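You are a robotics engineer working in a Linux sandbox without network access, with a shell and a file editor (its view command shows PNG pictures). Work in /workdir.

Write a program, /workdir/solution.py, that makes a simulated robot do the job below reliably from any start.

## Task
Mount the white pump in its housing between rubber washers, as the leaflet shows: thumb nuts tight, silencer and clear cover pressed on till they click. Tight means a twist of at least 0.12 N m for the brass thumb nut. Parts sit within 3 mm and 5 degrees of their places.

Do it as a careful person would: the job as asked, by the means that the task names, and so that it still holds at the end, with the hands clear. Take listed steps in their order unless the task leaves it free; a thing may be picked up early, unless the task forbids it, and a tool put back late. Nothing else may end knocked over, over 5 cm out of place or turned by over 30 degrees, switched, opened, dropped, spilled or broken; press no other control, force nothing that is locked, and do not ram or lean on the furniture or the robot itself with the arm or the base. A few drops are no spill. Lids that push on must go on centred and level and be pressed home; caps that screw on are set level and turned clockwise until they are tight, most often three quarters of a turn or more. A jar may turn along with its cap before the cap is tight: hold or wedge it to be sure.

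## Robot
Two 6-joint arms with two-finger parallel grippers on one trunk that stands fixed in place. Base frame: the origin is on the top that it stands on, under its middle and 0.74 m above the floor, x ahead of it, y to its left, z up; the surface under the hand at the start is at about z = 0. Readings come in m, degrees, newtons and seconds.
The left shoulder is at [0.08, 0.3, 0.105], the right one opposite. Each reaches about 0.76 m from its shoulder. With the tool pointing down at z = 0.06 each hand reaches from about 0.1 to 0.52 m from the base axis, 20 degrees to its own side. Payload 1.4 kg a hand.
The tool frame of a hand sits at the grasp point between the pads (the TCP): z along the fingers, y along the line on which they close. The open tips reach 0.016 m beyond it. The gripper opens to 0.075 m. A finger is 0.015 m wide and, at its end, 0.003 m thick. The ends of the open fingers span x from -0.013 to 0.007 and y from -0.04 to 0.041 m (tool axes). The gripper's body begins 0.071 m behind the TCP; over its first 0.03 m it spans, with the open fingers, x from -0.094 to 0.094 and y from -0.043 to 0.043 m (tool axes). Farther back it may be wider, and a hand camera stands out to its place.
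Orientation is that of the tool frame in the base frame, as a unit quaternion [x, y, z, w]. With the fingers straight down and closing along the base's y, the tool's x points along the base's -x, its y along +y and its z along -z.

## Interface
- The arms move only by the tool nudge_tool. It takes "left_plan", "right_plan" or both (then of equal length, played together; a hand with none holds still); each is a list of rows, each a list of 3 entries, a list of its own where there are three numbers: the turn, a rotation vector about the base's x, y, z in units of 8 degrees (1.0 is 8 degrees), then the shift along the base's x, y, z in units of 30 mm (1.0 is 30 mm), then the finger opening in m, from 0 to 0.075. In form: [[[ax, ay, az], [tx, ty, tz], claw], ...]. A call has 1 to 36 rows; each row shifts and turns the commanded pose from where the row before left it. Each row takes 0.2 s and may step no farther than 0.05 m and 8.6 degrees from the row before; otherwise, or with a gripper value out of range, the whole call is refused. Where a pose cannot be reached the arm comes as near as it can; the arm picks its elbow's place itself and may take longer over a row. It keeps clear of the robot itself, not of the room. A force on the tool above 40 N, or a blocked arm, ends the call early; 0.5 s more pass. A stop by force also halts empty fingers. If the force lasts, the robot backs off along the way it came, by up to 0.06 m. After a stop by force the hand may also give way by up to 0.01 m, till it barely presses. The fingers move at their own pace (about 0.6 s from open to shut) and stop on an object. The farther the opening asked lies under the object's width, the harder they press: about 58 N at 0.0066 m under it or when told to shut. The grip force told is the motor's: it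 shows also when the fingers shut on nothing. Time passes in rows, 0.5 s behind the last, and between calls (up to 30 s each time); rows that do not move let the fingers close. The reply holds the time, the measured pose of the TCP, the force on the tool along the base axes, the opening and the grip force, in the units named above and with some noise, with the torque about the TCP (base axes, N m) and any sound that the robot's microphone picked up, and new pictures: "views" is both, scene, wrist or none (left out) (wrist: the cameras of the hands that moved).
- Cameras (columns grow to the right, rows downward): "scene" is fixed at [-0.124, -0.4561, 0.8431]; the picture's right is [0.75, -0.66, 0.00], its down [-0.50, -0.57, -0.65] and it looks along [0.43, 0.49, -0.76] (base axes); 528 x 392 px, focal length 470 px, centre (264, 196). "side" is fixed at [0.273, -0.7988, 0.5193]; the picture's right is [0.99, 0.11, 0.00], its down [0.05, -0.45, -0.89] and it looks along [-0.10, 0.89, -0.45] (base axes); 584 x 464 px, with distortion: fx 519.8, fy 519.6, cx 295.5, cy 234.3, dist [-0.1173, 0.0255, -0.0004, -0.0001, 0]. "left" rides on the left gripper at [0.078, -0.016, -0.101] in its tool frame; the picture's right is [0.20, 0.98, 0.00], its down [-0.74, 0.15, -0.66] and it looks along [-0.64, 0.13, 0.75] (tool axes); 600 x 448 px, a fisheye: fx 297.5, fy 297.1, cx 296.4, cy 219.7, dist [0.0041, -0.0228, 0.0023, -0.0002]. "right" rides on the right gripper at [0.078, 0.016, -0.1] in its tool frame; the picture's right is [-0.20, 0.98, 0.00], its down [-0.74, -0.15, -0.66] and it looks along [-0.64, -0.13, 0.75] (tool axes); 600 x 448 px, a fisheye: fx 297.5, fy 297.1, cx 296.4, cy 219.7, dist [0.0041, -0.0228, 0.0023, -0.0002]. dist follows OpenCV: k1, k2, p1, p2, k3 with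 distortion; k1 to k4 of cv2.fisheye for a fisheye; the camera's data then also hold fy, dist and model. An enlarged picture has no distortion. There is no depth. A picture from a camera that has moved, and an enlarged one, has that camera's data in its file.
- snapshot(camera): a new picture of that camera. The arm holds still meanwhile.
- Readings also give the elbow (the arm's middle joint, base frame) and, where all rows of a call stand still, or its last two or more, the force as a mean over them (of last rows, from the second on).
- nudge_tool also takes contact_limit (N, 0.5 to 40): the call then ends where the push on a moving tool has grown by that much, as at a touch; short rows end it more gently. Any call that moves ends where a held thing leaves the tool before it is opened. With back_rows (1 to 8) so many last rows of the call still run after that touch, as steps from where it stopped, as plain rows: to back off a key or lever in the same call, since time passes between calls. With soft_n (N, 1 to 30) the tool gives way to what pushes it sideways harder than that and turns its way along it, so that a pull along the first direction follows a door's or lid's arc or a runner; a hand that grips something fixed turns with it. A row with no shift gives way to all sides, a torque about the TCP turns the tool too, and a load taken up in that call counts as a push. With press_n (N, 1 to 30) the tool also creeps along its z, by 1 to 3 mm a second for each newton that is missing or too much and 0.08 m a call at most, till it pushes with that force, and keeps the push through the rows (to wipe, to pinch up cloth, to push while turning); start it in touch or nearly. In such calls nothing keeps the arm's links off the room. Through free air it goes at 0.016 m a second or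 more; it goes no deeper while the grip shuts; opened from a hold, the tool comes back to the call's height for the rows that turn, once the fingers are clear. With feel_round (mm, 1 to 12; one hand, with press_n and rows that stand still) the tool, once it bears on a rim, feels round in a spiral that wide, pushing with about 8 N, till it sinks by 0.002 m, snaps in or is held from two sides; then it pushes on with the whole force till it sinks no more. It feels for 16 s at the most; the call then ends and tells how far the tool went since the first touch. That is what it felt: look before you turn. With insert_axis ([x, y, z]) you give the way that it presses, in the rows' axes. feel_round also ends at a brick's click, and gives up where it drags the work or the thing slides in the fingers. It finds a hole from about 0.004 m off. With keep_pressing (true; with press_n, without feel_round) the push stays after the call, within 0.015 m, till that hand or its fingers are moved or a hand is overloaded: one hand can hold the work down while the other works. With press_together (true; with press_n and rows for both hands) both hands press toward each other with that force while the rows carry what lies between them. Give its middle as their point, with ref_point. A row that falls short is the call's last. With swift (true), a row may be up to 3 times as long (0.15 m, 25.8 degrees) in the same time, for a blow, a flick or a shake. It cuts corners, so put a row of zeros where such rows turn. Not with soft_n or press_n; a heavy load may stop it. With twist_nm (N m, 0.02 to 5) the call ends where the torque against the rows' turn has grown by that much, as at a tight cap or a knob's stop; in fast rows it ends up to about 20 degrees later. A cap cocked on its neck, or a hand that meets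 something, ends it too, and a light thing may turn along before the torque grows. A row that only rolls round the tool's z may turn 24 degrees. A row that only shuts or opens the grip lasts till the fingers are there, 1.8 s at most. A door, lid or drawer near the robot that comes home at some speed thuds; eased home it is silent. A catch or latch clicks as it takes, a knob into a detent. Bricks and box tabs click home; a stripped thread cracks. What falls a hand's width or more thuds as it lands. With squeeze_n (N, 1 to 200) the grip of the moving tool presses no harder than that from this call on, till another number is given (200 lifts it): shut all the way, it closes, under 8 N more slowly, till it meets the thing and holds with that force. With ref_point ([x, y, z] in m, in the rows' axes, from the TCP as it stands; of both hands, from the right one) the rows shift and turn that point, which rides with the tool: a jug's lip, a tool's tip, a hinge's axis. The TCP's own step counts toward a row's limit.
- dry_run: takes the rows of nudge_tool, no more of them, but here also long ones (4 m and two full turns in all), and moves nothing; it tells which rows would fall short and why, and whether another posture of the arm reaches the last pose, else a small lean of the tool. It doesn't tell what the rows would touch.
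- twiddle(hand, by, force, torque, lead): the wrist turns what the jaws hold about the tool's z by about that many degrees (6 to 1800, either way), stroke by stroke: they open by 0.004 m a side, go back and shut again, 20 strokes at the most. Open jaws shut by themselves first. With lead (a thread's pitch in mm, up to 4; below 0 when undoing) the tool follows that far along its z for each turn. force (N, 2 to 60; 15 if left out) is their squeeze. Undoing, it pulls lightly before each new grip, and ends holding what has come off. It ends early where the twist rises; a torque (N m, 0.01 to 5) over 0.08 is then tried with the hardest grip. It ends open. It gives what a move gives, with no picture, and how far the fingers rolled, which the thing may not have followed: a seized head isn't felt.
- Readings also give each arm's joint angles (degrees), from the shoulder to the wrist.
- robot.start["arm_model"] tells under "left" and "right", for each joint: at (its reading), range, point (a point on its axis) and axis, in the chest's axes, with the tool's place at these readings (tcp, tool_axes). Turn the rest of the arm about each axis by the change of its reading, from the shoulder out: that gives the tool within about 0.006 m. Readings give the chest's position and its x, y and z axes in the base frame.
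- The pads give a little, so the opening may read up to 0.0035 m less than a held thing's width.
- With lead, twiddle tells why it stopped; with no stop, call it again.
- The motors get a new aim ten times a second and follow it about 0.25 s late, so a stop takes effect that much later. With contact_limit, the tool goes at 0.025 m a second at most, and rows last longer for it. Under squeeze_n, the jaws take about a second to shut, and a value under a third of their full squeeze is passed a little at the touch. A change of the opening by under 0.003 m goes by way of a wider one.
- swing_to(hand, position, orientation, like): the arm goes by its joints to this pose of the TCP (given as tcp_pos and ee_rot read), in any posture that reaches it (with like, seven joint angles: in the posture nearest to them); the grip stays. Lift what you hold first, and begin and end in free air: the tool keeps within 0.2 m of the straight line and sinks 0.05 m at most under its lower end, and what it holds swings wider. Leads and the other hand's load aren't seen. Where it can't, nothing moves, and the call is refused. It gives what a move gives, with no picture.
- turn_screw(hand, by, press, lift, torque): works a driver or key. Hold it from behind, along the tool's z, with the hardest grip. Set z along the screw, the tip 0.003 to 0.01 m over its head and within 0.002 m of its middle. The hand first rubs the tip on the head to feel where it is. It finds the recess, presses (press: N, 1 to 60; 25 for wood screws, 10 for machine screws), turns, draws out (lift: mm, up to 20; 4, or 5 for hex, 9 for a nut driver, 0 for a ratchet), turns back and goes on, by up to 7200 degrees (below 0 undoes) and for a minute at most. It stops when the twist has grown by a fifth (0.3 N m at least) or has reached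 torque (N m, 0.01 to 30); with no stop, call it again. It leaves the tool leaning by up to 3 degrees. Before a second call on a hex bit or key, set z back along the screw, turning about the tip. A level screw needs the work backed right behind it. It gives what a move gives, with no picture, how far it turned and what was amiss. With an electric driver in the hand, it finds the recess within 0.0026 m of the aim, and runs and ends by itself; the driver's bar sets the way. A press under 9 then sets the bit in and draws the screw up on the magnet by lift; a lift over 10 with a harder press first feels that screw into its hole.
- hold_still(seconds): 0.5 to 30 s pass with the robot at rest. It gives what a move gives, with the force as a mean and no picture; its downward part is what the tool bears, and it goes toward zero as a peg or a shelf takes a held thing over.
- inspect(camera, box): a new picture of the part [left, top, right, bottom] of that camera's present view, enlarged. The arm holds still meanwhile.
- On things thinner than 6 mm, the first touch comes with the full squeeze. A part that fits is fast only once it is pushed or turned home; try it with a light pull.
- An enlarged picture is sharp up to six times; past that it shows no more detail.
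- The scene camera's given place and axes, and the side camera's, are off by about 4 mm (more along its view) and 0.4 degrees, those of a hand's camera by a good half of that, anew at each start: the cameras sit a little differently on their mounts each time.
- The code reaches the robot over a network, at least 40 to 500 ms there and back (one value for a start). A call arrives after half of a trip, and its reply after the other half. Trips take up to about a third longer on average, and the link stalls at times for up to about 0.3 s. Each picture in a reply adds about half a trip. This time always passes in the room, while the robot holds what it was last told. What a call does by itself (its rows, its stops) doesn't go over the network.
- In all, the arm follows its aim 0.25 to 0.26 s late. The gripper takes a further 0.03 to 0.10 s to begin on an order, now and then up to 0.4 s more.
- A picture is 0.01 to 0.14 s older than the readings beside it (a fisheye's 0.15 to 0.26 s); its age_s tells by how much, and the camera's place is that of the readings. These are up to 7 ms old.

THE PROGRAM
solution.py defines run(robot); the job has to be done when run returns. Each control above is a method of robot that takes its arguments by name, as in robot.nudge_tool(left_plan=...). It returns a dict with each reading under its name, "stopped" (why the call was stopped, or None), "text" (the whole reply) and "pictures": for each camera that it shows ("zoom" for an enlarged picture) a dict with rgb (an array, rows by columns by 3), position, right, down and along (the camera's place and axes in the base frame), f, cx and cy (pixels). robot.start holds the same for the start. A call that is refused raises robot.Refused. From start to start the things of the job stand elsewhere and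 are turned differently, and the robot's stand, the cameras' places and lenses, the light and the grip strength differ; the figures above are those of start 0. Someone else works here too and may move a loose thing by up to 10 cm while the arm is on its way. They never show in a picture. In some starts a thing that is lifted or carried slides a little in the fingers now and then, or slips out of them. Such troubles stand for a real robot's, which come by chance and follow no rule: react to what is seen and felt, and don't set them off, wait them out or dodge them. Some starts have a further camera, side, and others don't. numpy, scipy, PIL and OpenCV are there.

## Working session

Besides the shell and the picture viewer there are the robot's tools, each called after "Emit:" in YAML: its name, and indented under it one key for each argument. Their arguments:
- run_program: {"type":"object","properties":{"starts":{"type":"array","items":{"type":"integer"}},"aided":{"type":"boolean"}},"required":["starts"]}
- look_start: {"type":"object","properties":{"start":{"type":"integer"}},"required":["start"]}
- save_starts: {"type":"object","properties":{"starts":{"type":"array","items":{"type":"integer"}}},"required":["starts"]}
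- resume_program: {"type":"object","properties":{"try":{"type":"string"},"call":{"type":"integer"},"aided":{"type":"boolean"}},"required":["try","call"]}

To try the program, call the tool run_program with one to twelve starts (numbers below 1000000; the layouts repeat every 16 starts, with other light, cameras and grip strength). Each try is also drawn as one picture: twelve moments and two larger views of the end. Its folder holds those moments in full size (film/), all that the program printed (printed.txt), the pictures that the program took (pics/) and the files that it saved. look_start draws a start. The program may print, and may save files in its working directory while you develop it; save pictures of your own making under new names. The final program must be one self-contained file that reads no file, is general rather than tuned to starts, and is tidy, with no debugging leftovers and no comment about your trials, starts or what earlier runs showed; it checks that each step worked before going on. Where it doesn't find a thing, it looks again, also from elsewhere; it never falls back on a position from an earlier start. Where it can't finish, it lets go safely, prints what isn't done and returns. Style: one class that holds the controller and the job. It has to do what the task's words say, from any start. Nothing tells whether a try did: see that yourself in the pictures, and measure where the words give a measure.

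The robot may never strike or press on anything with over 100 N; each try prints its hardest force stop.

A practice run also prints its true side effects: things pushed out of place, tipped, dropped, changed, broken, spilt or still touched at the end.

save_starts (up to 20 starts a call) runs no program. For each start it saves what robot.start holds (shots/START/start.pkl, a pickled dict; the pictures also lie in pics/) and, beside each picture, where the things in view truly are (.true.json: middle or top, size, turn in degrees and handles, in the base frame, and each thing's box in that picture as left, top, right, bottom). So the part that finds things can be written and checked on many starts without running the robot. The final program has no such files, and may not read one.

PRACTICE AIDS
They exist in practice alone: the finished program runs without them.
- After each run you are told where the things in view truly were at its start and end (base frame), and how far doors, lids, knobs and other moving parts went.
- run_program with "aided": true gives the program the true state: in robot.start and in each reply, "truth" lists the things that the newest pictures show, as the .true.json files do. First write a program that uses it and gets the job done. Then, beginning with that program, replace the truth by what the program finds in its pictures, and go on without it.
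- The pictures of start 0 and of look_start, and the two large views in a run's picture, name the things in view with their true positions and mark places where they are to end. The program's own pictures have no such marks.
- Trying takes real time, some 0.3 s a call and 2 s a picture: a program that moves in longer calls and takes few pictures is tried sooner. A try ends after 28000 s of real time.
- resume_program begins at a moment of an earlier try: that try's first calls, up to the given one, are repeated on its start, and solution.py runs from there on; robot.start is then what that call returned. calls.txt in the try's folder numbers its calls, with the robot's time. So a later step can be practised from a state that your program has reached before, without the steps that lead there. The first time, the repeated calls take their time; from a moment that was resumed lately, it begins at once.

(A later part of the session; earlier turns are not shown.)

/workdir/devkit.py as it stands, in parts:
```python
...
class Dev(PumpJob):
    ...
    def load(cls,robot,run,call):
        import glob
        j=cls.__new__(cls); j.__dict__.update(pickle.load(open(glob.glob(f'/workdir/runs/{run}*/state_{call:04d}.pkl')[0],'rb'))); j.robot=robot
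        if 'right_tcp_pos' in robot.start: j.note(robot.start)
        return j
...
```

```bash
cd /workdir && cat src/a_geom.py src/b_shapes.py src/c_vision.py
```

```text
# ---------------------------------------------------------------- rigid motions
def turn(vector):
    """Rotation matrix of a rotation vector."""
    return cv2.Rodrigues(np.array(vector, float))[0]


def turn_vector(matrix):
    return cv2.Rodrigues(matrix)[0].ravel()


def frame(position=(0, 0, 0), rotation=np.eye(3)):
    pose = np.eye(4)
    pose[:3, :3], pose[:3, 3] = rotation, position
    return pose


def upright(position, yaw=0.0):
    return frame(position, turn(UP * yaw))


def carry(pose, points):
    return np.asarray(points) @ pose[:3, :3].T + pose[:3, 3]


def nudged(pose, step):
    """The pose shifted by step[:3] and turned by step[3:] about its own origin."""
    return frame(pose[:3, 3] + step[:3], turn(step[3:]) @ pose[:3, :3])


def step_between(start, end):
    return np.r_[end[:3, 3] - start[:3, 3], turn_vector(end[:3, :3] @ start[:3, :3].T)]


def raised(pose, height):
    return frame(UP * height) @ pose


def at_height(pose, height):
    return raised(pose, height - pose[2, 3])


def lean_of(pose):
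    """Angle between a pose's z axis and the vertical."""
    return np.arccos(min(1.0, abs(pose[2, 2])))


def spread(shift, angle):
    """Covariance of a pose step from standard deviations (one value or three) in m and radians."""
    return np.diag(np.r_[np.broadcast_to(shift, 3), np.broadcast_to(angle, 3)] ** 2)


def heading(angle):
    return np.stack([np.cos(angle), np.sin(angle), np.zeros_like(angle)], -1)


def bearing(vector):
    return np.arctan2(vector[1], vector[0])


def wrapped(angle, period=2 * np.pi):
    return (angle + period / 2) % period - period / 2


def gap(a, b):
    """Level distance between two poses."""
    return norm(a[:2, 3] - b[:2, 3])


def tool_axes(yaw, tilt):
    """Fingers down with the hand camera looking toward yaw, and the tips swung that way by tilt."""
    return turn(UP * yaw) @ turn([0, -tilt, 0]) @ np.diag([-1.0, 1.0, -1.0])


def forward(arm, joints):
    """The tool's pose by the arm's model, and its Jacobian."""
    rotation, shift = np.eye(3), np.zeros(3)
    axes, points = np.empty((6, 3)), np.empty((6, 3))
    for i, angle in enumerate(joints - arm.rest):
        axes[i], points[i] = rotation @ arm.axes[i], rotation @ arm.points[i] + shift
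        rotation = rotation @ turn(arm.axes[i] * angle)
        shift = points[i] - rotation @ arm.points[i]
    pose = frame(shift, rotation) @ arm.rest_pose
    return pose, np.c_[np.cross(axes, pose[:3, 3] - points), axes].T


# ---------------------------------------------------------------- the things' shapes, each in its own frame
STUDS = 43 * MM * heading(np.radians([0, 120, 240]))
FLANGE_TOP, RIM_TOP, BOSS_TOP, STUD_TOP = 51.5 * MM, 58.4 * MM, 58.8 * MM, 88.9 * MM
PUMP_PLATE, PUMP_TOP, NIPPLE_TOP = 2.4 * MM, 16 * MM, 24 * MM
HOUSING_BULK = [(0, 0, 55 * MM, 0, 40 * MM), (0, 0, 65 * MM, 38 * MM, 50 * MM), (0, 0, 59 * MM, 40 * MM, 57 * MM)]
STUD_BULK = [(x, y, 3.5 * MM, BOSS_TOP, STUD_TOP) for x, y, _ in STUDS]

# Corners of a finger in the tool's frame, with y counted outward from its pad.
FINGER_TIP = 15.6 * MM
FINGER_BACK = MM * np.array([[5.2, 0, 15.2], [5.9, 2.67, 15.65], [6.07, 7.56, -12.55], [6.6, 21.25, -46.6]])
FINGER_PAD = MM * np.array([[5.2, 0, 15.2], [-5.3, 0, 15.1], [-20.1, 0, -1.6], [-37, 0, -36.6]])
FINGER_ROOT = MM * np.array([[8, 0, -71], [8, 30, -71], [8, 27, -55], [-50, 0, -71]])


def turned_part(profile, polarity=0):
    return partial(lathe, profile=MM * np.array(profile), count=48, polarity=polarity)


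def housing_outline(eye, bulk=()):
    """bulk holds the cylinders of the parts that are mounted."""
    plate = []
    for way in heading(np.radians([0, 90, 180, 270])):
        aside = np.cross(UP, way)
        middle = 80 * MM * way + UP * (0 if eye @ way > 80 * MM else 4 * MM)
        plate += [segment(middle - 78 * MM * aside, middle + 78 * MM * aside, way, 30, 1),
                  ring(eye, 66 * MM * (way + aside) + UP * 5.6 * MM, 4.3 * MM, 10, -1)]
    rows = [unhidden(eye, np.vstack(plate), HOUSING_BULK),
            unhidden(eye, ring(eye, UP * FLANGE_TOP, 64 * MM, 80), [(0, 0, 60 * MM, FLANGE_TOP, 58 * MM)]),
            ring(eye, UP * RIM_TOP, 56.6 * MM, 60, 1, -1), ring(eye, UP * RIM_TOP, 58.7 * MM, 60, 0, -1),
            ring(eye, UP * BOSS_TOP, 11 * MM, 16, 0, 1)]
    rows += [ring(eye, stud + UP * BOSS_TOP, 10 * MM, 20, -1) for stud in STUDS]
    rows = [unhidden(eye, np.vstack(rows), STUD_BULK)]
    for stud in STUDS:
        rows += [flanks(eye, stud + UP * BOSS_TOP, 2.5 * MM, 29 * MM, 10),
                 ring(eye, stud + UP * STUD_TOP, 1.8 * MM, 10, 0, -1)]
    return unhidden(eye, np.vstack(rows), bulk)


def pump_outline(eye):
    rows = [ring(eye, UP * 3.7 * MM, 21.5 * MM, 48, 0, 1)]
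    for stud in STUDS:
        way = stud / norm(stud)
        ear = ring(eye, stud + UP * PUMP_PLATE, 9 * MM, 28)
        ear[:, 10] *= ear[:, 6:9] @ way > -0.6
        rows += [ear, ring(eye, stud + UP * PUMP_PLATE, 3 * MM, 14)]
        for aside in (np.cross(UP, way), np.cross(way, UP)):
            edge = 6.9 * MM * aside + UP * PUMP_PLATE
            rows.append(segment(edge + 22 * MM * way, edge + 36 * MM * way, aside, 6))
    rows = unhidden(eye, np.vstack(rows), [(0, 0, 18.5 * MM, 0, PUMP_TOP)])
    return np.vstack([rows, ring(eye, UP * PUMP_TOP, 17.8 * MM, 48), flanks(eye, UP * 4 * MM, 18 * MM, 11 * MM, 4)])


def cover_outline(eye):
    return np.vstack([ring(eye, UP * 57.5 * MM, 13.7 * MM, 32, 1, 1), ring(eye, UP * 71.7 * MM, 13.3 * MM, 32, 1, -1),
                      flanks(eye, UP * 58 * MM, 13.7 * MM, 13 * MM, 6, 1), ring(eye, 0 * UP, 63.5 * MM, 90, 1, 1),
                      flanks(eye, UP * 5 * MM, 63.2 * MM, 45 * MM, 8, 1)])


def on_finger(corners, side, opening):
    return (corners + [0, opening / 2, 0]) * [1, side, 1]


def finger_outline(eye, opening):
    rows = []
    for side in (-1, 1):
        back, pad = on_finger(FINGER_BACK, side, opening), on_finger(FINGER_PAD, side, opening)
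        rows += [segment(a, b, [0, side, 1], count, 1) for a, b, count in zip(back, back[1:], (3, 12, 14))]
        rows += [segment(a, b, [0, -side, 0], count, 1) for a, b, count in zip(pad, pad[1:], (6, 10, 12))]
    return np.vstack(rows)


def gripper_hulls(opening):
    """Convex pieces, in the tool's frame, that make up what the hand camera sees of the gripper."""
    pieces = (np.r_[FINGER_BACK[:3], FINGER_PAD], np.r_[FINGER_BACK[2:], FINGER_PAD[2:], FINGER_ROOT])
    body = MM * np.array([[x, y, z] for x in (-50, -20, 15) for y in (-85, -40, 0, 40, 85) for z in (-69, -115)])
    return [body] + [on_finger(piece, side, opening) for piece in pieces for side in (-1, 1)]


def gripper_points(opening):
    """Points all over the side of the gripper that faces the work."""
    edges = [np.linspace(a, b, 6) for chain in (FINGER_BACK, FINGER_PAD, FINGER_PAD + [0, 3 * MM, 0])
             for a, b in zip(chain, chain[1:])]
    body = [[x, y, z] for x in np.linspace(-94, 94, 9) for y in np.linspace(-86, 86, 9) for z in (-71, -125)
            if min(abs(x), abs(y)) < 48]
    return np.vstack([on_finger(np.vstack(edges), side, opening) for side in (-1, 1)] + [MM * np.array(body)])


def part(outline, bulk, width, room, tips, squeeze, tint):
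    """bulk: cylinders that enclose it. It is gripped across width with the tips that far above its foot; in mm.

    tint is the range of the warmth of its colour.
    """
    bulk = MM * np.array(bulk, float)
    return SimpleNamespace(outline=outline, bulk=bulk, height=bulk[:, 4].max(), width=width * MM, tips=tips * MM,
                           radius=(norm(bulk[:, :2], axis=1) + bulk[:, 2]).max(), opening=(width + 2 * room) * MM,
                           squeeze=squeeze, tint=tint)


NEUTRAL, BRASS, BLUE = (-0.35, 0.55), (0.55, 9), (-9, -0.35)
PARTS = {
    "nut": part(turned_part([(0, 0), (8.35, 0), (8.85, 0.5), (8.85, 11.5), (8.35, 12), (3.7, 12), (3.7, 0)]),
                [(0, 0, 9.3, 0, 12)], width=18, room=5, tips=3, squeeze=25, tint=BRASS),
    "silencer": part(turned_part([(0, 0), (8, 0), (8, 14), (6.5, 16), (0, 16)]),
                     [(0, 0, 8.2, 0, 16)], width=16, room=6, tips=5, squeeze=30, tint=BLUE),
    "washer": part(turned_part([(0, 0), (8.9, 0), (9.5, 0.6), (9.5, 8.4), (8.9, 9), (3.9, 9), (2.9, 8.2), (2.9, 0)], 1),
                   [(0, 0, 9.7, 0, 9)], width=19, room=4, tips=2.2, squeeze=20, tint=NEUTRAL),
    "cover": part(cover_outline, [(0, 0, 64, 0, 57.5), (0, 0, 14, 57.5, 72)],
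                  width=27.5, room=8, tips=60, squeeze=45, tint=NEUTRAL),
    "pump": part(pump_outline, [(0, 0, 22, 0, 4), (0, 0, 18.5, 0, 16), (0, 0, 4, 0, 24)]
                 + [(x * k, y * k, 9.5, 0, 2.4) for x, y, _ in STUDS / MM for k in (0.65, 1)],
                 width=36, room=7, tips=6, squeeze=30, tint=NEUTRAL),
}


def seats(kind, places, height, entry):
    """Where parts of a kind belong in the housing's frame, and the height at which each meets what guides it."""
    return [SimpleNamespace(kind=kind, pose=frame(place + UP * height), entry=entry) for place in places]


PUMP_SEAT, MIDDLE = BOSS_TOP + PARTS["washer"].height, np.zeros((1, 3))
SEATS = (seats("washer", STUDS, BOSS_TOP, STUD_TOP) + seats("pump", MIDDLE, PUMP_SEAT, STUD_TOP)
         + seats("washer", STUDS, PUMP_SEAT + PUMP_PLATE, STUD_TOP)
         + seats("nut", STUDS, PUMP_SEAT + PUMP_PLATE + PARTS["washer"].height, STUD_TOP)
         + seats("silencer", MIDDLE, 85 * MM, PUMP_SEAT + NIPPLE_TOP) + seats("cover", MIDDLE, FLANGE_TOP, RIM_TOP))


def bulk_of(thing):
    """The cylinders that enclose an upright part, in the frame in which its pose is given."""
    bulk = PARTS[thing.kind].bulk.copy()
    bulk[:, :2] = bulk[:, :2] @ thing.pose[:2, :2].T + thing.pose[:2, 3]
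    bulk[:, 3:] += thing.pose[2, 3]
    return list(bulk)


def hulls_of(kind, pose):
    circle = heading(np.radians(np.arange(0, 360, 20)))
    return [carry(pose, np.vstack([[x, y, z] + radius * circle for z in heights]))
            for x, y, radius, *heights in PARTS[kind].bulk]


def clearance(points, cylinders):
    """How far the points stay from the nearest of some cylinders that stand on the table."""
    cylinders = np.array(cylinders)
    aside = norm(points[:, None, :2] - cylinders[:, :2], axis=2) - cylinders[:, 2]
    return np.maximum(aside, points[:, 2:] - cylinders[:, 4]).min()


# ---------------------------------------------------------------- pictures
def camera_pose(picture):
    axes = np.c_[picture["right"], picture["down"], picture["along"]]
    return frame(picture["position"], Rotation.from_matrix(axes).as_matrix())


def pixels(picture, points):
    """Where points, given in the camera's frame, fall in a picture."""
    flat = points[..., :2] / np.maximum(points[..., 2:], 1e-4)
    if picture.get("model"):
        radius = norm(flat, axis=-1, keepdims=True) + 1e-9
        k = picture["dist"]
        if picture["model"] == "fisheye":
            angle = np.arctan(radius)
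            flat = flat / radius * angle * np.polyval([k[3], k[2], k[1], k[0], 1], angle ** 2)
        else:
            flat = flat * np.polyval([k[4], k[1], k[0], 1], np.minimum(radius, 1.2) ** 2)
    return flat * [picture["f"], picture.get("fy", picture["f"])] + [picture["cx"] - 0.5, picture["cy"] - 0.5]


def sample(image, spots):
    """The image's values at an array of pixel positions; zero outside it."""
    flat = np.clip(spots, -99, 9999).reshape(-1, 2).astype(np.float32)
    padded = np.pad(flat, ((0, -len(flat) % 1024), (0, 0))).reshape(-1, 1024, 2)
    values = cv2.remap(image, padded, None, cv2.INTER_LINEAR)
    return values.reshape(-1, *image.shape[2:])[:len(flat)].reshape(*spots.shape[:-1], *image.shape[2:])


def free_field(picture, blockers, margin):
    """1 where the picture shows the scene, at least margin pixels from its border and from convex blockers."""
    hidden = np.zeros(picture["rgb"].shape[:2], np.uint8)
    for points in blockers:
        corners = np.clip(pixels(picture, points), -9999, 9999).astype(np.int32)
        cv2.fillConvexPoly(hidden, cv2.convexHull(corners), 1)
    hidden[[0, -1]] = hidden[:, [0, -1]] = 1
    return 1.0 - cv2.dilate(hidden, np.ones((2 * margin + 1,) * 2, np.uint8)).astype(np.float32)


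def edge_view(picture, blockers=(), blur=1.0):
    """The picture with its colour gradients, blanked where convex blockers (camera frame) hide the scene."""
    smooth = cv2.GaussianBlur(picture["rgb"].astype(np.float32), (0, 0), blur)
    free = free_field(picture, blockers, 2)
    gain = (free / np.sqrt(cv2.GaussianBlur(smooth.mean(2), (0, 0), 8) + 10) * blur / 16)[..., None]
    return dict(picture, free=free, gx=cv2.Sobel(smooth, -1, 1, 0) * gain, gy=cv2.Sobel(smooth, -1, 0, 1) * gain)


def drawn(view, outline, pose):
    """The outline samples that a model at this pose (camera frame) shows, with their pixels and outward normals."""
    rows = outline(inv(pose)[:3, 3])
    rows = rows[(rows[:, 10] > 0) & (carry(pose, rows[:, :3])[:, 2] > 0.02)]
    spots, along, outward = (pixels(view, carry(pose, rows[:, :3] + 1e-4 * way))
                             for way in (0, rows[:, 3:6], rows[:, 6:9]))
    normals = (along - spots)[:, ::-1] * [-1, 1]
    normals /= norm(normals, axis=1, keepdims=True) + 1e-12
    normals *= np.sign((normals * (outward - spots)).sum(1, keepdims=True) + 1e-12)
    return rows, spots, normals


def edge_strength(view, spots, normals, polarity):
    """Gradient across the outline at spots (samples x trials), and how surely that is an edge along the outline."""
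    gx, gy = sample(view["gx"], spots), sample(view["gy"], spots)
    nx, ny, polarity = normals[:, :1, None], normals[:, 1:, None], polarity[:, None]
    across, along = gx * nx + gy * ny, gx * ny - gy * nx
    strength = np.sqrt((across ** 2).mean(2)) * (across.sum(2) * polarity >= 0)
    clean = np.maximum(strength - 2 * np.sqrt((along ** 2).mean(2)), 0)
    return strength, clean ** 2 / (clean ** 2 + EDGE_CONTRAST ** 2)


def edge_candidates(view, rows, spots, normals, reach):
    """Offsets along each sample's normal at which the picture has an edge, and their weights."""
    offsets = np.arange(-reach, reach + 1.0)
    strength, sure = edge_strength(view, spots[:, None] + offsets[:, None] * normals[:, None], normals, rows[:, 9])
    before, here, after = strength[:, :-2], strength[:, 1:-1], strength[:, 2:]
    peak = (here > before) & (here >= after)
    finer = np.where(peak, 0.5 * (before - after) / np.minimum(before - 2 * here + after, -1e-9), 0)
    return offsets[1:-1] + finer, peak * sure[:, 1:-1] * (1 + here)


def fit_outline(view, outline, pose_of, prior, step=np.zeros(6), widths=(4, 3, 2, 1.5, 1, 1)):
    """Finds the step for which a model at pose_of(step) (camera frame) lies on the picture's edges.

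    prior is the step's covariance. Returns the step, the picture's information about it, the share of the
    outline in view that met an edge, and the share of the outline that is in view.
    """
    stiffness = inv(prior)
    for width in widths:
        rows, spots, normals = drawn(view, outline, pose_of(step))
        offsets, weights = edge_candidates(view, rows, spots, normals, int(3 * width + 2))
        slopes = np.stack([((pixels(view, carry(pose_of(step + 1e-5 * e), rows[:, :3])) - spots) * normals).sum(1)
                           for e in np.eye(6)], 1) / 1e-5
        change = np.zeros(6)
        for _ in range(4):
            near = weights * np.exp(-0.5 * ((offsets - (slopes @ change)[:, None]) / width) ** 2)
            total = near.sum(1)
            trust = total / (total + 0.2) * rows[:, 10]
            weighted = slopes.T * trust / (2 * width) ** 2
            information = weighted @ slopes
            pull = weighted @ ((near * offsets).sum(1) / (total + 1e-9))
            change = np.linalg.solve(information + stiffness, pull - stiffness @ step)
        step = step + change
    in_view = (sample(view["free"], spots) * rows[:, 10]).sum()
    return SimpleNamespace(step=step, information=information, score=trust.sum() / (in_view + 5),
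                           shown=in_view / (rows[:, 10].sum() + 1e-9))


def scan_outline(view, outline, pose, shifts):
    """How well the outline meets the picture's edges for each shift (camera frame) of a model at pose."""
    rows, _, normals = drawn(view, outline, pose)
    keep = slice(None, None, 1 + len(rows) // 160)
    rows, normals = rows[keep], normals[keep]
    spots = pixels(view, carry(pose, rows[:, :3])[:, None] + shifts)
    return rows[:, 10] @ edge_strength(view, spots, normals, rows[:, 9])[1] / (rows[:, 10].sum() + 1e-9)


def shift_grid(reach, pitch):
    steps = np.arange(-reach, reach + pitch / 2, pitch)
    grid = np.stack(np.meshgrid(steps, steps, [0.0]), -1).reshape(-1, 3)
    return grid[norm(grid, axis=1) <= reach + pitch / 2]


def peaks(places, scores, count, apart):
    """The indices of the best places that lie some way apart."""
    found, left = [], np.arange(len(places))
    while len(left) and len(found) < count:
        found.append(left[scores[left].argmax()])
        left = left[norm(places[left] - places[found[-1]], axis=1) >= apart]
    return found


def search_outline(view, outline, camera, pose, reach, yaws):
    """The three poses, shifted level and turned by one of the yaws, in which an outline meets the edges best."""
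    pitch = max(0.6 * MM, 5 * (inv(camera) @ pose)[2, 3] / view["f"])
    shifts, turned = shift_grid(reach, pitch), [pose @ upright(0, yaw) for yaw in yaws]
    scores = np.array([scan_outline(view, outline, inv(camera) @ start, shifts @ camera[:3, :3]) for start in turned])
    return [frame(shifts[i]) @ turned[scores[:, i].argmax()] for i in peaks(shifts, scores.max(0), 3, 4 * pitch)]


def best_fit(view, outline, camera, starts, prior, widths):
    """Fits an outline from each of some poses; returns the best pose and its score."""
    results = []
    for start in starts:
        fit = fit_outline(view, outline, lambda step: inv(camera) @ nudged(start, step), prior, widths=widths)
        results.append((nudged(start, fit.step), fit.score * min(1, fit.shown / 0.3)))
    return max(results, key=lambda result: result[1])


def log_colour(picture, points):
    """The logarithm of the typical colour at some points in the camera's frame."""
    return np.log(np.median(sample(picture["rgb"], pixels(picture, points)), axis=0) + 6.0)
```

```bash
cd /workdir && cat devkit.py devjob.py lg.sh slides.py ed.py; ls runs
```

```text
import pickle, time, traceback, os
np.set_printoptions(linewidth=200, suppress=True, precision=2)
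def _pack(r):
    d={k:v for k,v in r.items() if k!='pictures'}
    d['pictures']={c:{**p,'rgb':cv2.imencode('.png',p['rgb'])[1]} for c,p in r.get('pictures',{}).items()}
    return d
def _unpack(r):
    return {**r,'pictures':{c:{**p,'rgb':cv2.imdecode(p['rgb'],1)} for c,p in r['pictures'].items()}}
class Recorder:
    def __init__(s,robot): s._r=robot; s.start=robot.start; s.Refused=robot.Refused; s.log=[('start',{},_pack(robot.start))]; s.pics=0
    def __getattr__(s,name):
        def call(**kw):
            try: r=getattr(s._r,name)(**kw)
            except s.Refused as e: s.log.append((name,kw,str(e))); print('REFUSED',name,e); raise
            s.log.append((name,kw,_pack(r))); s.pics+=len(r.get('pictures',{}))
            if r.get('stopped'): print(f'  #{len(s.log)-1} {name} stopped:',r['stopped'])
            for line in r.get('text','').split('\n'):
                if line and not line.startswith(('left_','right_','chest','t:','stopped')) and 'joints allow' not in line and name not in('inspect','snapshot') and 'every row' not in line: print(f'  #{len(s.log)-1} TEXT',line[:150])
            return r
        return call
    def save(s): pickle.dump(s.log,open('log.pkl','wb'))
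class EndOfLog(BaseException): pass
class Replay:
    class Refused(Exception): pass
    def __init__(s,path,stop=None): s.L=pickle.load(open(path,'rb')); s.start=_unpack(s.L[0][2]); s.log=[0]; s.stop=stop or len(s.L); s.pics=0
    def __getattr__(s,name):
        def call(**kw):
            i=len(s.log)
            if i>=s.stop or s.L[i][0]!=name: raise EndOfLog(i)
            s.log.append(0)
            if isinstance(s.L[i][2],str): raise s.Refused(s.L[i][2])
            return _unpack(s.L[i][2])
        return call
    def save(s): pass
def overlay(view,outline,pose,size=400,text=''):
    sp=drawn(view,outline,pose)[1]
    if not len(sp): sp=np.array([[0,0],[600,600.]])
    lo,hi=sp.min(0).clip(0,600),sp.max(0).clip(0,600); c=(lo+hi)/2; w=max((hi-lo).max()*.62,20); sc=size/2/w
    M=np.array([[sc,0,size/2-c[0]*sc],[0,sc,size/2-c[1]*sc]])
    im=cv2.warpAffine((255*(view['rgb'][:,:,::-1]/255.)**.7).astype(np.uint8),M,(size,size),flags=cv2.INTER_CUBIC)
    for u,fr in zip(np.clip(sp*sc+M[:,2],-999,9999),sample(view['free'],sp)): cv2.circle(im,tuple(np.round(u*16).astype(int)),12,(0,0,255) if fr>.5 else (255,128,0),-1,cv2.LINE_AA,4)
    cv2.putText(im,text,(3,13),0,.45,(0,255,0),1,cv2.LINE_AA); return im
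FITS=[]; _fit=fit_outline
def fit_outline(view,outline,pose_of,*a,**k):
    f=_fit(view,outline,pose_of,*a,**k); FITS.append((f.score,view,outline,pose_of(f.step),f)); return f
def mm(v): return np.round(np.asarray(v)*1000,1)
def st(s): return f'{mm(s[:3])}mm {np.round(np.degrees(s[3:]),1)}deg'
class Dev(PumpJob):
    out='.'
    base=0
    def n(self): return self.base+len(self.robot.log)-1
    def dump(self,tag=''):
        d={k:v for k,v in self.__dict__.items() if k!='robot'}; d['base']=self.n(); pickle.dump(d,open(f'{self.out}/state_{self.n():04d}.pkl','wb')); print(f'#{self.n()} STATE',tag)
    @classmethod
    def load(cls,robot,run,call):
        import glob
        j=cls.__new__(cls); j.__dict__.update(pickle.load(open(glob.glob(f'/workdir/runs/{run}*/state_{call:04d}.pkl')[0],'rb'))); j.robot=robot
        if 'right_tcp_pos' in robot.start: j.note(robot.start)
        return j
    def shot(self,tag):
        if FITS:
            sc,v,o,T,f=max(FITS,key=lambda x:x[0]); os.makedirs(self.out+'/fit',exist_ok=True)
            cv2.imwrite(f'{self.out}/fit/{self.n():04d}_{tag}.jpg',overlay(v,o,T,text=f'{self.n()} {tag} {sc:.2f} {f.shown:.2f}')); k=len(FITS); FITS.clear(); return f'{sc:.2f}/{f.shown:.2f}'+(f' x{k}' if k>1 else '')
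    def calibrate_camera(self,arm):
        r=super().calibrate_camera(arm); del FITS[:-1]; print(f'#{self.n()} mount',arm.hand,self.shot('fingers'),st(step_between(arm.told_mount,arm.mount))); return r
    def fit_housing(self,arm,picture):
        a=inv(self.housing())@self.pose(arm); r=super().fit_housing(arm,picture)
        print(f'#{self.n()} housing',arm.hand,self.shot('housing'),st(step_between(a,inv(self.housing())@self.pose(arm))),'' if r else 'FAILED'); return r
    def fit_part(self,arm,picture,kind,pose,*a,**k):
        r=super().fit_part(arm,picture,kind,pose,*a,**k); print(f'#{self.n()} {kind}',self.shot(kind),'at',mm(r[0][:3,3]),'moved',st(step_between(pose,r[0]))); return r
    def settle(self,arm,goal,*a,**k):
        n=self.n(); super().settle(arm,goal,*a,**k); print(f'#{self.n()} settle x{self.n()-n}',st(step_between(goal,self.pose(arm))))
def run(robot):
    rec=robot if isinstance(robot,Replay) else Recorder(robot); t=time.time()
    try: main(rec)
    except Exception: traceback.print_exc(); print(traceback.format_exc())
    finally: rec.save(); print('calls',len(rec.log),'pics',rec.pics,'real',round(time.time()-t),'cpu',round(time.process_time()))
_lc=log_colour; COL=[]
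def log_colour(*a):
    r=_lc(*a); COL.append(r); return r
class Job(Dev):
    def t(self): return getattr(self,'now',0)
    def note(self,reply):
        self.now=reply.get('t',0); self.last={k:v for k,v in reply.items() if k!='pictures'}; return super().note(reply)
    def fit_part(self,arm,picture,kind,pose,prior,search=0.):
        r=PumpJob.fit_part(self,arm,picture,kind,pose,prior,search); c=COL[-1]; COL.clear()
        print(f'#{self.n()}   {kind}',self.shot(kind+('_s' if search else '')),f'warm {c[0]-c[2]:.2f} L{np.exp(c.mean()):.0f}','at',mm(r[0][:3,3]),'moved',st(step_between(pose,r[0])),'s' if search else ''); return r
    def look_for_housing(self,arm):
        r=super().look_for_housing(arm); print(f'#{self.n()} LOOKH',arm.hand,mm(self.pose(arm)[:3,3]),r,sorted([round(f[0],2) for f in FITS])[::-1][:6],self.shot('find'),mm(self.errors[:2]),self.errors[2]/DEG); return r
    def look_for_parts(self,arm):
        n=self.n(); r=super().look_for_parts(arm); print(f'#{self.n()} LOOK',arm.hand,mm(self.pose(arm)[:3,3]),round(bearing(-self.pose(arm)[:3,0])/DEG),'zooms',self.n()-n-1,'lacking',{k:self.lacking(k) for k in PARTS if self.lacking(k)})
        if r: print('   FOUND',' '.join(f'{t.kind[:3]}{np.round(t.pose[:3,3]*1000).astype(int)}' for t in self.loose))
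        return r
    def plan_grip(self,thing,seat):
        n=self.n(); r=super().plan_grip(thing,seat); print(f'#{self.n()} GRIP',thing.kind,mm(thing.pose[:3,3]),r[0].hand,'yaw',round(r[1]/DEG),'tilt',round(r[2]/DEG),'dry runs',self.n()-n); return r
    def pick(self,arm,*a):
        super().pick(arm,*a); print(f'#{self.n()} HELD w',arm.width,st(step_between(frame((0,0,0),np.diag([-1.,1,-1])),arm.held.pose)))
    def line_up(self,arm,place,height):
        n=self.n(); super().line_up(arm,place,height); print(f'#{self.n()} LINED x{self.n()-n}',st(step_between(at_height(place,height),self.held_pose(arm))))
    def sink(self,arm,place,height):
        r=super().sink(arm,place,height); print(f'#{self.n()} SINK to {height*1000:.1f}: z {r*1000:.1f}',st(step_between(place,self.held_pose(arm))),'strain',mm(arm.strain[:3]),'F',self.last[arm.hand+'_ft_force'],'w',arm.width,'CLICK'*self.clicked); return r
    def height_seen(self,arm,seat,place):
        COL.clear(); r=super().height_seen(arm,seat,place); print(f'#{self.n()} SEEN',seat.kind,round(r*1000,1),[round(float(np.exp(c.mean()))) for c in COL]); COL.clear(); return r
    def stroke(self,arm,seat):
        r=super().stroke(arm,seat); p=inv(self.housing())@self.pose(arm)
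        print(f'#{self.n()} stroke',r[11:17]+(' TORQUE' if 'torque' in r else ' LEFT' if 'left the' in r else r),'tip',mm(carry(p,[0,0,FINGER_TIP])-seat.pose[:3,3]),'lean',round(lean_of(p)/DEG,1),'yaw',round(bearing(-p[:3,0])/DEG)); return r
    def persevere(self,name,step):
        self.dump(f'== {self.index} {name} t={self.t():.0f} real={time.time()-T0:.0f}'); r=PumpJob.persevere(name,step); self.index+=1; return r
    index=0; missed=None
    def steps(self): return super().steps()[self.index:]
T0=time.time()
def main(robot):
    if os.path.exists('/workdir/resume.txt'):
        a,b=open('/workdir/resume.txt').read().split(); j=Job.load(robot,a,int(b))
    else: j=Job(robot)
    j.run()
#!/bin/bash
# lg.sh RUN [pattern]: the main lines of a run's log
grep -E "${2:-STATE|GRIP|SINK|SEEN|LINED|stopped|TEXT|^[a-zA-Z]|FAILED}" /workdir/runs/$1*/printed.txt | cut -c1-${W:-170}
import re,sys,glob
for run in sys.argv[1:]:
  for f in sorted(glob.glob(f'/workdir/runs/{run}*/printed.txt')):
    print('==',f.split('/')[-2]); held=False; prev=None
    for l in open(f):
        if 'GRIP' in l: held=False
        if 'HELD' in l: held=True; prev=None
        if 'SINK' in l or 'SEEN' in l: prev=None
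        if 'SEEN' in l: held=False
        m=re.match(r'#(\d+)   (\w+) ([\d.]+)/.*moved \[(.*?)\]mm \[(.*?)\]deg (s?)',l)
        if m and held:
            if not m[6]: prev=float(m[3])
            elif prev is not None and (float(m[3])>prev+.07 or prev<.5): print('  ',prev,l.strip()[:140])
def sub(path,old,new):
    path=path if '.' in path else __import__('glob').glob(f'/workdir/src/{path}*.py')[0]
    s=open(path).read(); assert s.count(old)==1,(path,s.count(old),old); open(path,'w').write(s.replace(old,new))
def between(path,a,b,new):
    path=path if '.' in path else __import__('glob').glob(f'/workdir/src/{path}*.py')[0]
    s=open(path).read(); i=s.index(a); j=s.index(b,i) if b else len(s); open(path,'w').write(s[:i]+new+s[j:])
002_start2
003_start2
004_start2
005_start2
006_start2
007_start2
008_start13
008_start3
009_start0
010_start0
011_start0
012_start0
013_start0
014_start0
015_start0
016_start0
017_start3
018_start0
019_start0
020_start29
020_start30
021_start18
021_start19
021_start23
021_start27
022_start33
022_start36
022_start37
022_start38
022_start40
022_start41
022_start42
022_start44
022_start45
022_start46
022_start47
022_start48
```

```bash
cd /workdir && grep -n -E "TEXT|REFUSED|stopped|^[a-zA-Z]|STATE" runs/022_start42/printed.txt | cut -c1-230 | head -70; echo; for r in runs/02[0-2]*; do echo $r $(grep -c "out of reach" $r/printed.txt); done
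```

```text
1:#0 STATE == 0 calibrate the right camera t=0 real=0
3:#1 STATE == 1 calibrate the left camera t=0 real=6
5:#2 STATE == 2 find the housing t=0 real=10
15:#23 STATE == 3 find the parts t=43 real=139
39:#48 STATE == 4 mount a washer t=63 real=260
55:  #67 TEXT right hand out of reach, approached as far as the arm can: row 1 (row 1: joint 4 at its end (1 is at the shoulder); short by 0.007 m and 1.0 degrees)
60:  #71 TEXT right hand out of reach, approached as far as the arm can: row 1 (row 1: joint 4 at its end (1 is at the shoulder); short by 0.006 m and 1.0 degrees)
75:  #83 TEXT right hand out of reach, approached as far as the arm can: row 1 (row 1: joint 4 at its end (1 is at the shoulder); short by 0.01 m and 1.0 degrees)
80:  #87 TEXT right hand out of reach, approached as far as the arm can: row 1 (row 1: joint 4 at its end (1 is at the shoulder); short by 0.006 m and 0.0 degrees)
85:  #91 TEXT right hand out of reach, approached as far as the arm can: row 1 (row 1: joint 4 at its end (1 is at the shoulder); short by 0.006 m and 0.0 degrees)
93:  #98 TEXT right hand out of reach, approached as far as the arm can: row 1 (row 1: joint 4 at its end (1 is at the shoulder); short by 0.005 m and 0.0 degrees)
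107:  #107 TEXT right hand out of reach, approached as far as the arm can: row 1 (row 1: joint 4 at its end (1 is at the shoulder); short by 0.009 m and 0.0 degrees)
117:#116 STATE == 5 mount a washer t=150 real=502
119:  #117 TEXT right hand out of reach, approached as far as the arm can: row 1 (row 1: joint 4 at its end (1 is at the shoulder); short by 0.01 m and 2.0 degrees)
127:  #126 TEXT left hand out of reach, approached as far as the arm can: row 9 (row 9: the arm would meet the other arm; short by 0.014 m and 0.0 degrees)
131:  #128 TEXT left hand out of reach, approached as far as the arm can: row 1 (row 1: the arm would meet the other arm; short by 0.011 m and 0.0 degrees)
132:  #129 TEXT left hand out of reach, approached as far as the arm can: row 1 (row 1: the arm would meet the other arm; short by 0.009 m and 0.0 degrees)
133:  #130 TEXT left hand out of reach, approached as far as the arm can: row 1 (row 1: the arm would meet the other arm; short by 0.011 m and 0.0 degrees)
138:  #132 TEXT left hand out of reach, approached as far as the arm can: row 1 (row 1: the arm would meet the other arm; short by 0.011 m and 0.0 degrees)
139:  #133 TEXT left hand out of reach, approached as far as the arm can: row 1 (row 1: the arm would meet the other arm; short by 0.009 m and 0.0 degrees)
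140:  #134 TEXT left hand out of reach, approached as far as the arm can: row 1 (row 1: the arm would meet the other arm; short by 0.012 m and 0.0 degrees)
145:  #136 TEXT left hand out of reach, approached as far as the arm can: row 1 (row 1: the arm would meet the other arm; short by 0.011 m and 0.0 degrees)
146:  #137 TEXT left hand out of reach, approached as far as the arm can: row 1 (row 1: the arm would meet the other arm; short by 0.009 m and 0.0 degrees)
147:  #138 TEXT left hand out of reach, approached as far as the arm can: row 1 (row 1: the arm would meet the other arm; short by 0.012 m and 0.0 degrees)
152:  #140 TEXT left hand out of reach, approached as far as the arm can: row 1 (row 1: the arm would meet the other arm; short by 0.011 m and 0.0 degrees)
153:  #141 TEXT left hand out of reach, approached as far as the arm can: row 1 (row 1: the arm would meet the other arm; short by 0.01 m and 0.0 degrees)
154:  #142 TEXT left hand out of reach, approached as far as the arm can: row 1 (row 1: the arm would meet the other arm; short by 0.011 m and 0.0 degrees)
159:  #144 TEXT left hand out of reach, approached as far as the arm can: row 1 (row 1: the arm would meet the other arm; short by 0.011 m and 0.0 degrees)
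160:  #145 TEXT left hand out of reach, approached as far as the arm can: row 1 (row 1: the arm would meet the other arm; short by 0.009 m and 0.0 degrees)
161:  #146 TEXT left hand out of reach, approached as far as the arm can: row 1 (row 1: the arm would meet the other arm; short by 0.01 m and 0.0 degrees)
166:  #148 TEXT left hand out of reach, approached as far as the arm can: row 1 (row 1: the arm would meet the other arm; short by 0.011 m and 0.0 degrees)
167:  #149 TEXT left hand out of reach, approached as far as the arm can: row 1 (row 1: the arm would meet the other arm; short by 0.01 m and 0.0 degrees)
168:  #150 TEXT left hand out of reach, approached as far as the arm can: row 1 (row 1: the arm would meet the other arm; short by 0.011 m and 0.0 degrees)
173:  #152 TEXT left hand out of reach, approached as far as the arm can: row 1 (row 1: the arm would meet the other arm; short by 0.01 m and 0.0 degrees)
174:  #153 TEXT left hand out of reach, approached as far as the arm can: row 1 (row 1: the arm would meet the other arm; short by 0.009 m and 0.0 degrees)
175:  #154 TEXT left hand out of reach, approached as far as the arm can: row 1 (row 1: the arm would meet the other arm; short by 0.011 m and 0.0 degrees)
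178:  #155 TEXT left hand out of reach, approached as far as the arm can: row 3 (row 3: the arm would meet the other arm; short by 0.004 m and 0.0 degrees)
179:  #156 TEXT left hand out of reach, approached as far as the arm can: row 1 (row 1: the arm would meet the other arm; short by 0.003 m and 0.0 degrees)
181:  #157 TEXT left hand out of reach, approached as far as the arm can: row 5 (row 5: the arm would meet the other arm; short by 0.003 m and 0.0 degrees)
183:REFUSED nudge_tool row 1 steps farther than a row can; nothing moved
184:Stopped: row 1 steps farther than a row can; nothing moved. Not done: mount a washer, mount a washer, mount a pump, mount a washer, mount a washer, mount a washer, mount a nut, mount a nut, mount a nut, tighten a nut, tighten 
185:#159 STATE == 5 take the hands clear t=196 real=595
186:  #160 TEXT left hand out of reach, approached as far as the arm can: row 1 (row 1: the arm would meet the other arm; short by 0.019 m and 4.0 degrees)
188:calls 168 pics 61 real 627 cpu 22

runs/020_start29 0
runs/020_start30 0
runs/021_start18 0
runs/021_start19 3
runs/021_start23 0
runs/021_start27 0
runs/022_start33 0
runs/022_start36 0
runs/022_start37 0
runs/022_start38 0
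runs/022_start40 0
runs/022_start41 0
runs/022_start42 34
runs/022_start44 0
runs/022_start45 0
runs/022_start46 0
runs/022_start47 0
runs/022_start48 1
```

```bash
cd /workdir && python - <<'E'
import pickle,glob,collections,re
c=collections.Counter()
for f in sorted(glob.glob('runs/02[0-2]*/log.pkl')):
    L=pickle.load(open(f,'rb'))
    for i,(n,kw,r) in enumerate(L):
        if isinstance(r,str): c[(n,'REFUSED '+r[:80])]+=1; continue
        if n in('nudge_tool','hold_still'):
            for line in r['text'].split('\n'):
                if line and not line.startswith(('left_','right_','chest','t:')):
                    c[(n,re.sub(r'[-\d.]+','N',line)[:260])]+=1
            extra=set(r)-set(L[0][2])
            c[('keys',tuple(sorted(extra)))]+=1
for k,v in c.most_common(): print(v,k)
E
```

```text
4007 ('nudge_tool', "right joints allow a turn about the tool's z of: [N, N]")
3481 ('keys', ("right joints allow a turn about the tool's z of",))
1700 ('nudge_tool', "left joints allow a turn about the tool's z of: [N, N]")
1489 ('keys', ("left joints allow a turn about the tool's z of",))
379 ('keys', ('left_mean force', "right joints allow a turn about the tool's z of", 'right_mean force'))
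162 ('keys', ("left joints allow a turn about the tool's z of", 'left_mean force', 'right_mean force'))
89 ('nudge_tool', 'stopped in row N (right hand): the torque grew by the amount asked; the commanded pose is now the measured one')
34 ('nudge_tool', 'heard: snap')
34 ('keys', ('heard', "right joints allow a turn about the tool's z of"))
31 ('keys', ("right joints allow a turn about the tool's z of", 'stopped in row 3 (right hand)'))
30 ('keys', ("right joints allow a turn about the tool's z of", 'stopped in row 4 (right hand)'))
27 ('keys', ('left hand out of reach, approached as far as the arm can', "left joints allow a turn about the tool's z of"))
26 ('nudge_tool', 'left hand out of reach, approached as far as the arm can: row N (row N: the arm would meet the other arm; short by N m and N degrees)')
22 ('nudge_tool', 'stopped in row N (left hand): the torque grew by the amount asked; the commanded pose is now the measured one')
16 ('keys', ("right joints allow a turn about the tool's z of", 'stopped in row 11 (right hand)'))
13 ('nudge_tool', 'stopped in row N (right hand): the held thing left the tool; the commanded pose is now the measured one')
11 ('keys', ('right hand out of reach, approached as far as the arm can', "right joints allow a turn about the tool's z of"))
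10 ('keys', ("right joints allow a turn about the tool's z of", 'stopped in row 7 (right hand)'))
8 ('nudge_tool', 'right hand out of reach, approached as far as the arm can: row N (row N: joint N at its end (N is at the shoulder); short by N m and N degrees)')
7 ('keys', ("left joints allow a turn about the tool's z of", 'stopped in row 3 (left hand)'))
6 ('keys', ("left joints allow a turn about the tool's z of", 'stopped in row 4 (left hand)'))
5 ('keys', ("left joints allow a turn about the tool's z of", 'stopped in row 11 (left hand)'))
4 ('keys', ("right joints allow a turn about the tool's z of", 'stopped in row 10 (right hand)'))
4 ('keys', ("right joints allow a turn about the tool's z of", 'stopped in row 12 (right hand)'))
3 ('keys', ("right joints allow a turn about the tool's z of", 'stopped in row 2 (right hand)'))
3 ('nudge_tool', "right hand out of reach, approached as far as the arm can: row N (row N: the arm would meet the robot's body; short by N m and N degrees)")
2 ('keys', ("right joints allow a turn about the tool's z of", 'stopped in row 8 (right hand)'))
2 ('keys', ("left joints allow a turn about the tool's z of", 'stopped in row 12 (left hand)'))
1 ('keys', ("right joints allow a turn about the tool's z of", 'stopped in row 13 (right hand)'))
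1 ('keys', ("right joints allow a turn about the tool's z of", 'stopped in row 6 (right hand)'))
1 ('keys', ("left joints allow a turn about the tool's z of", 'stopped in row 10 (left hand)'))
1 ('keys', ("left joints allow a turn about the tool's z of", 'stopped in row 2 (left hand)'))
1 ('nudge_tool', 'REFUSED row 1 steps farther than a row can; nothing moved')
1 ('nudge_tool', 'left hand out of reach, approached as far as the arm can: row N (row N: joint N at its end (N is at the shoulder); short by N m and N degrees)')
```

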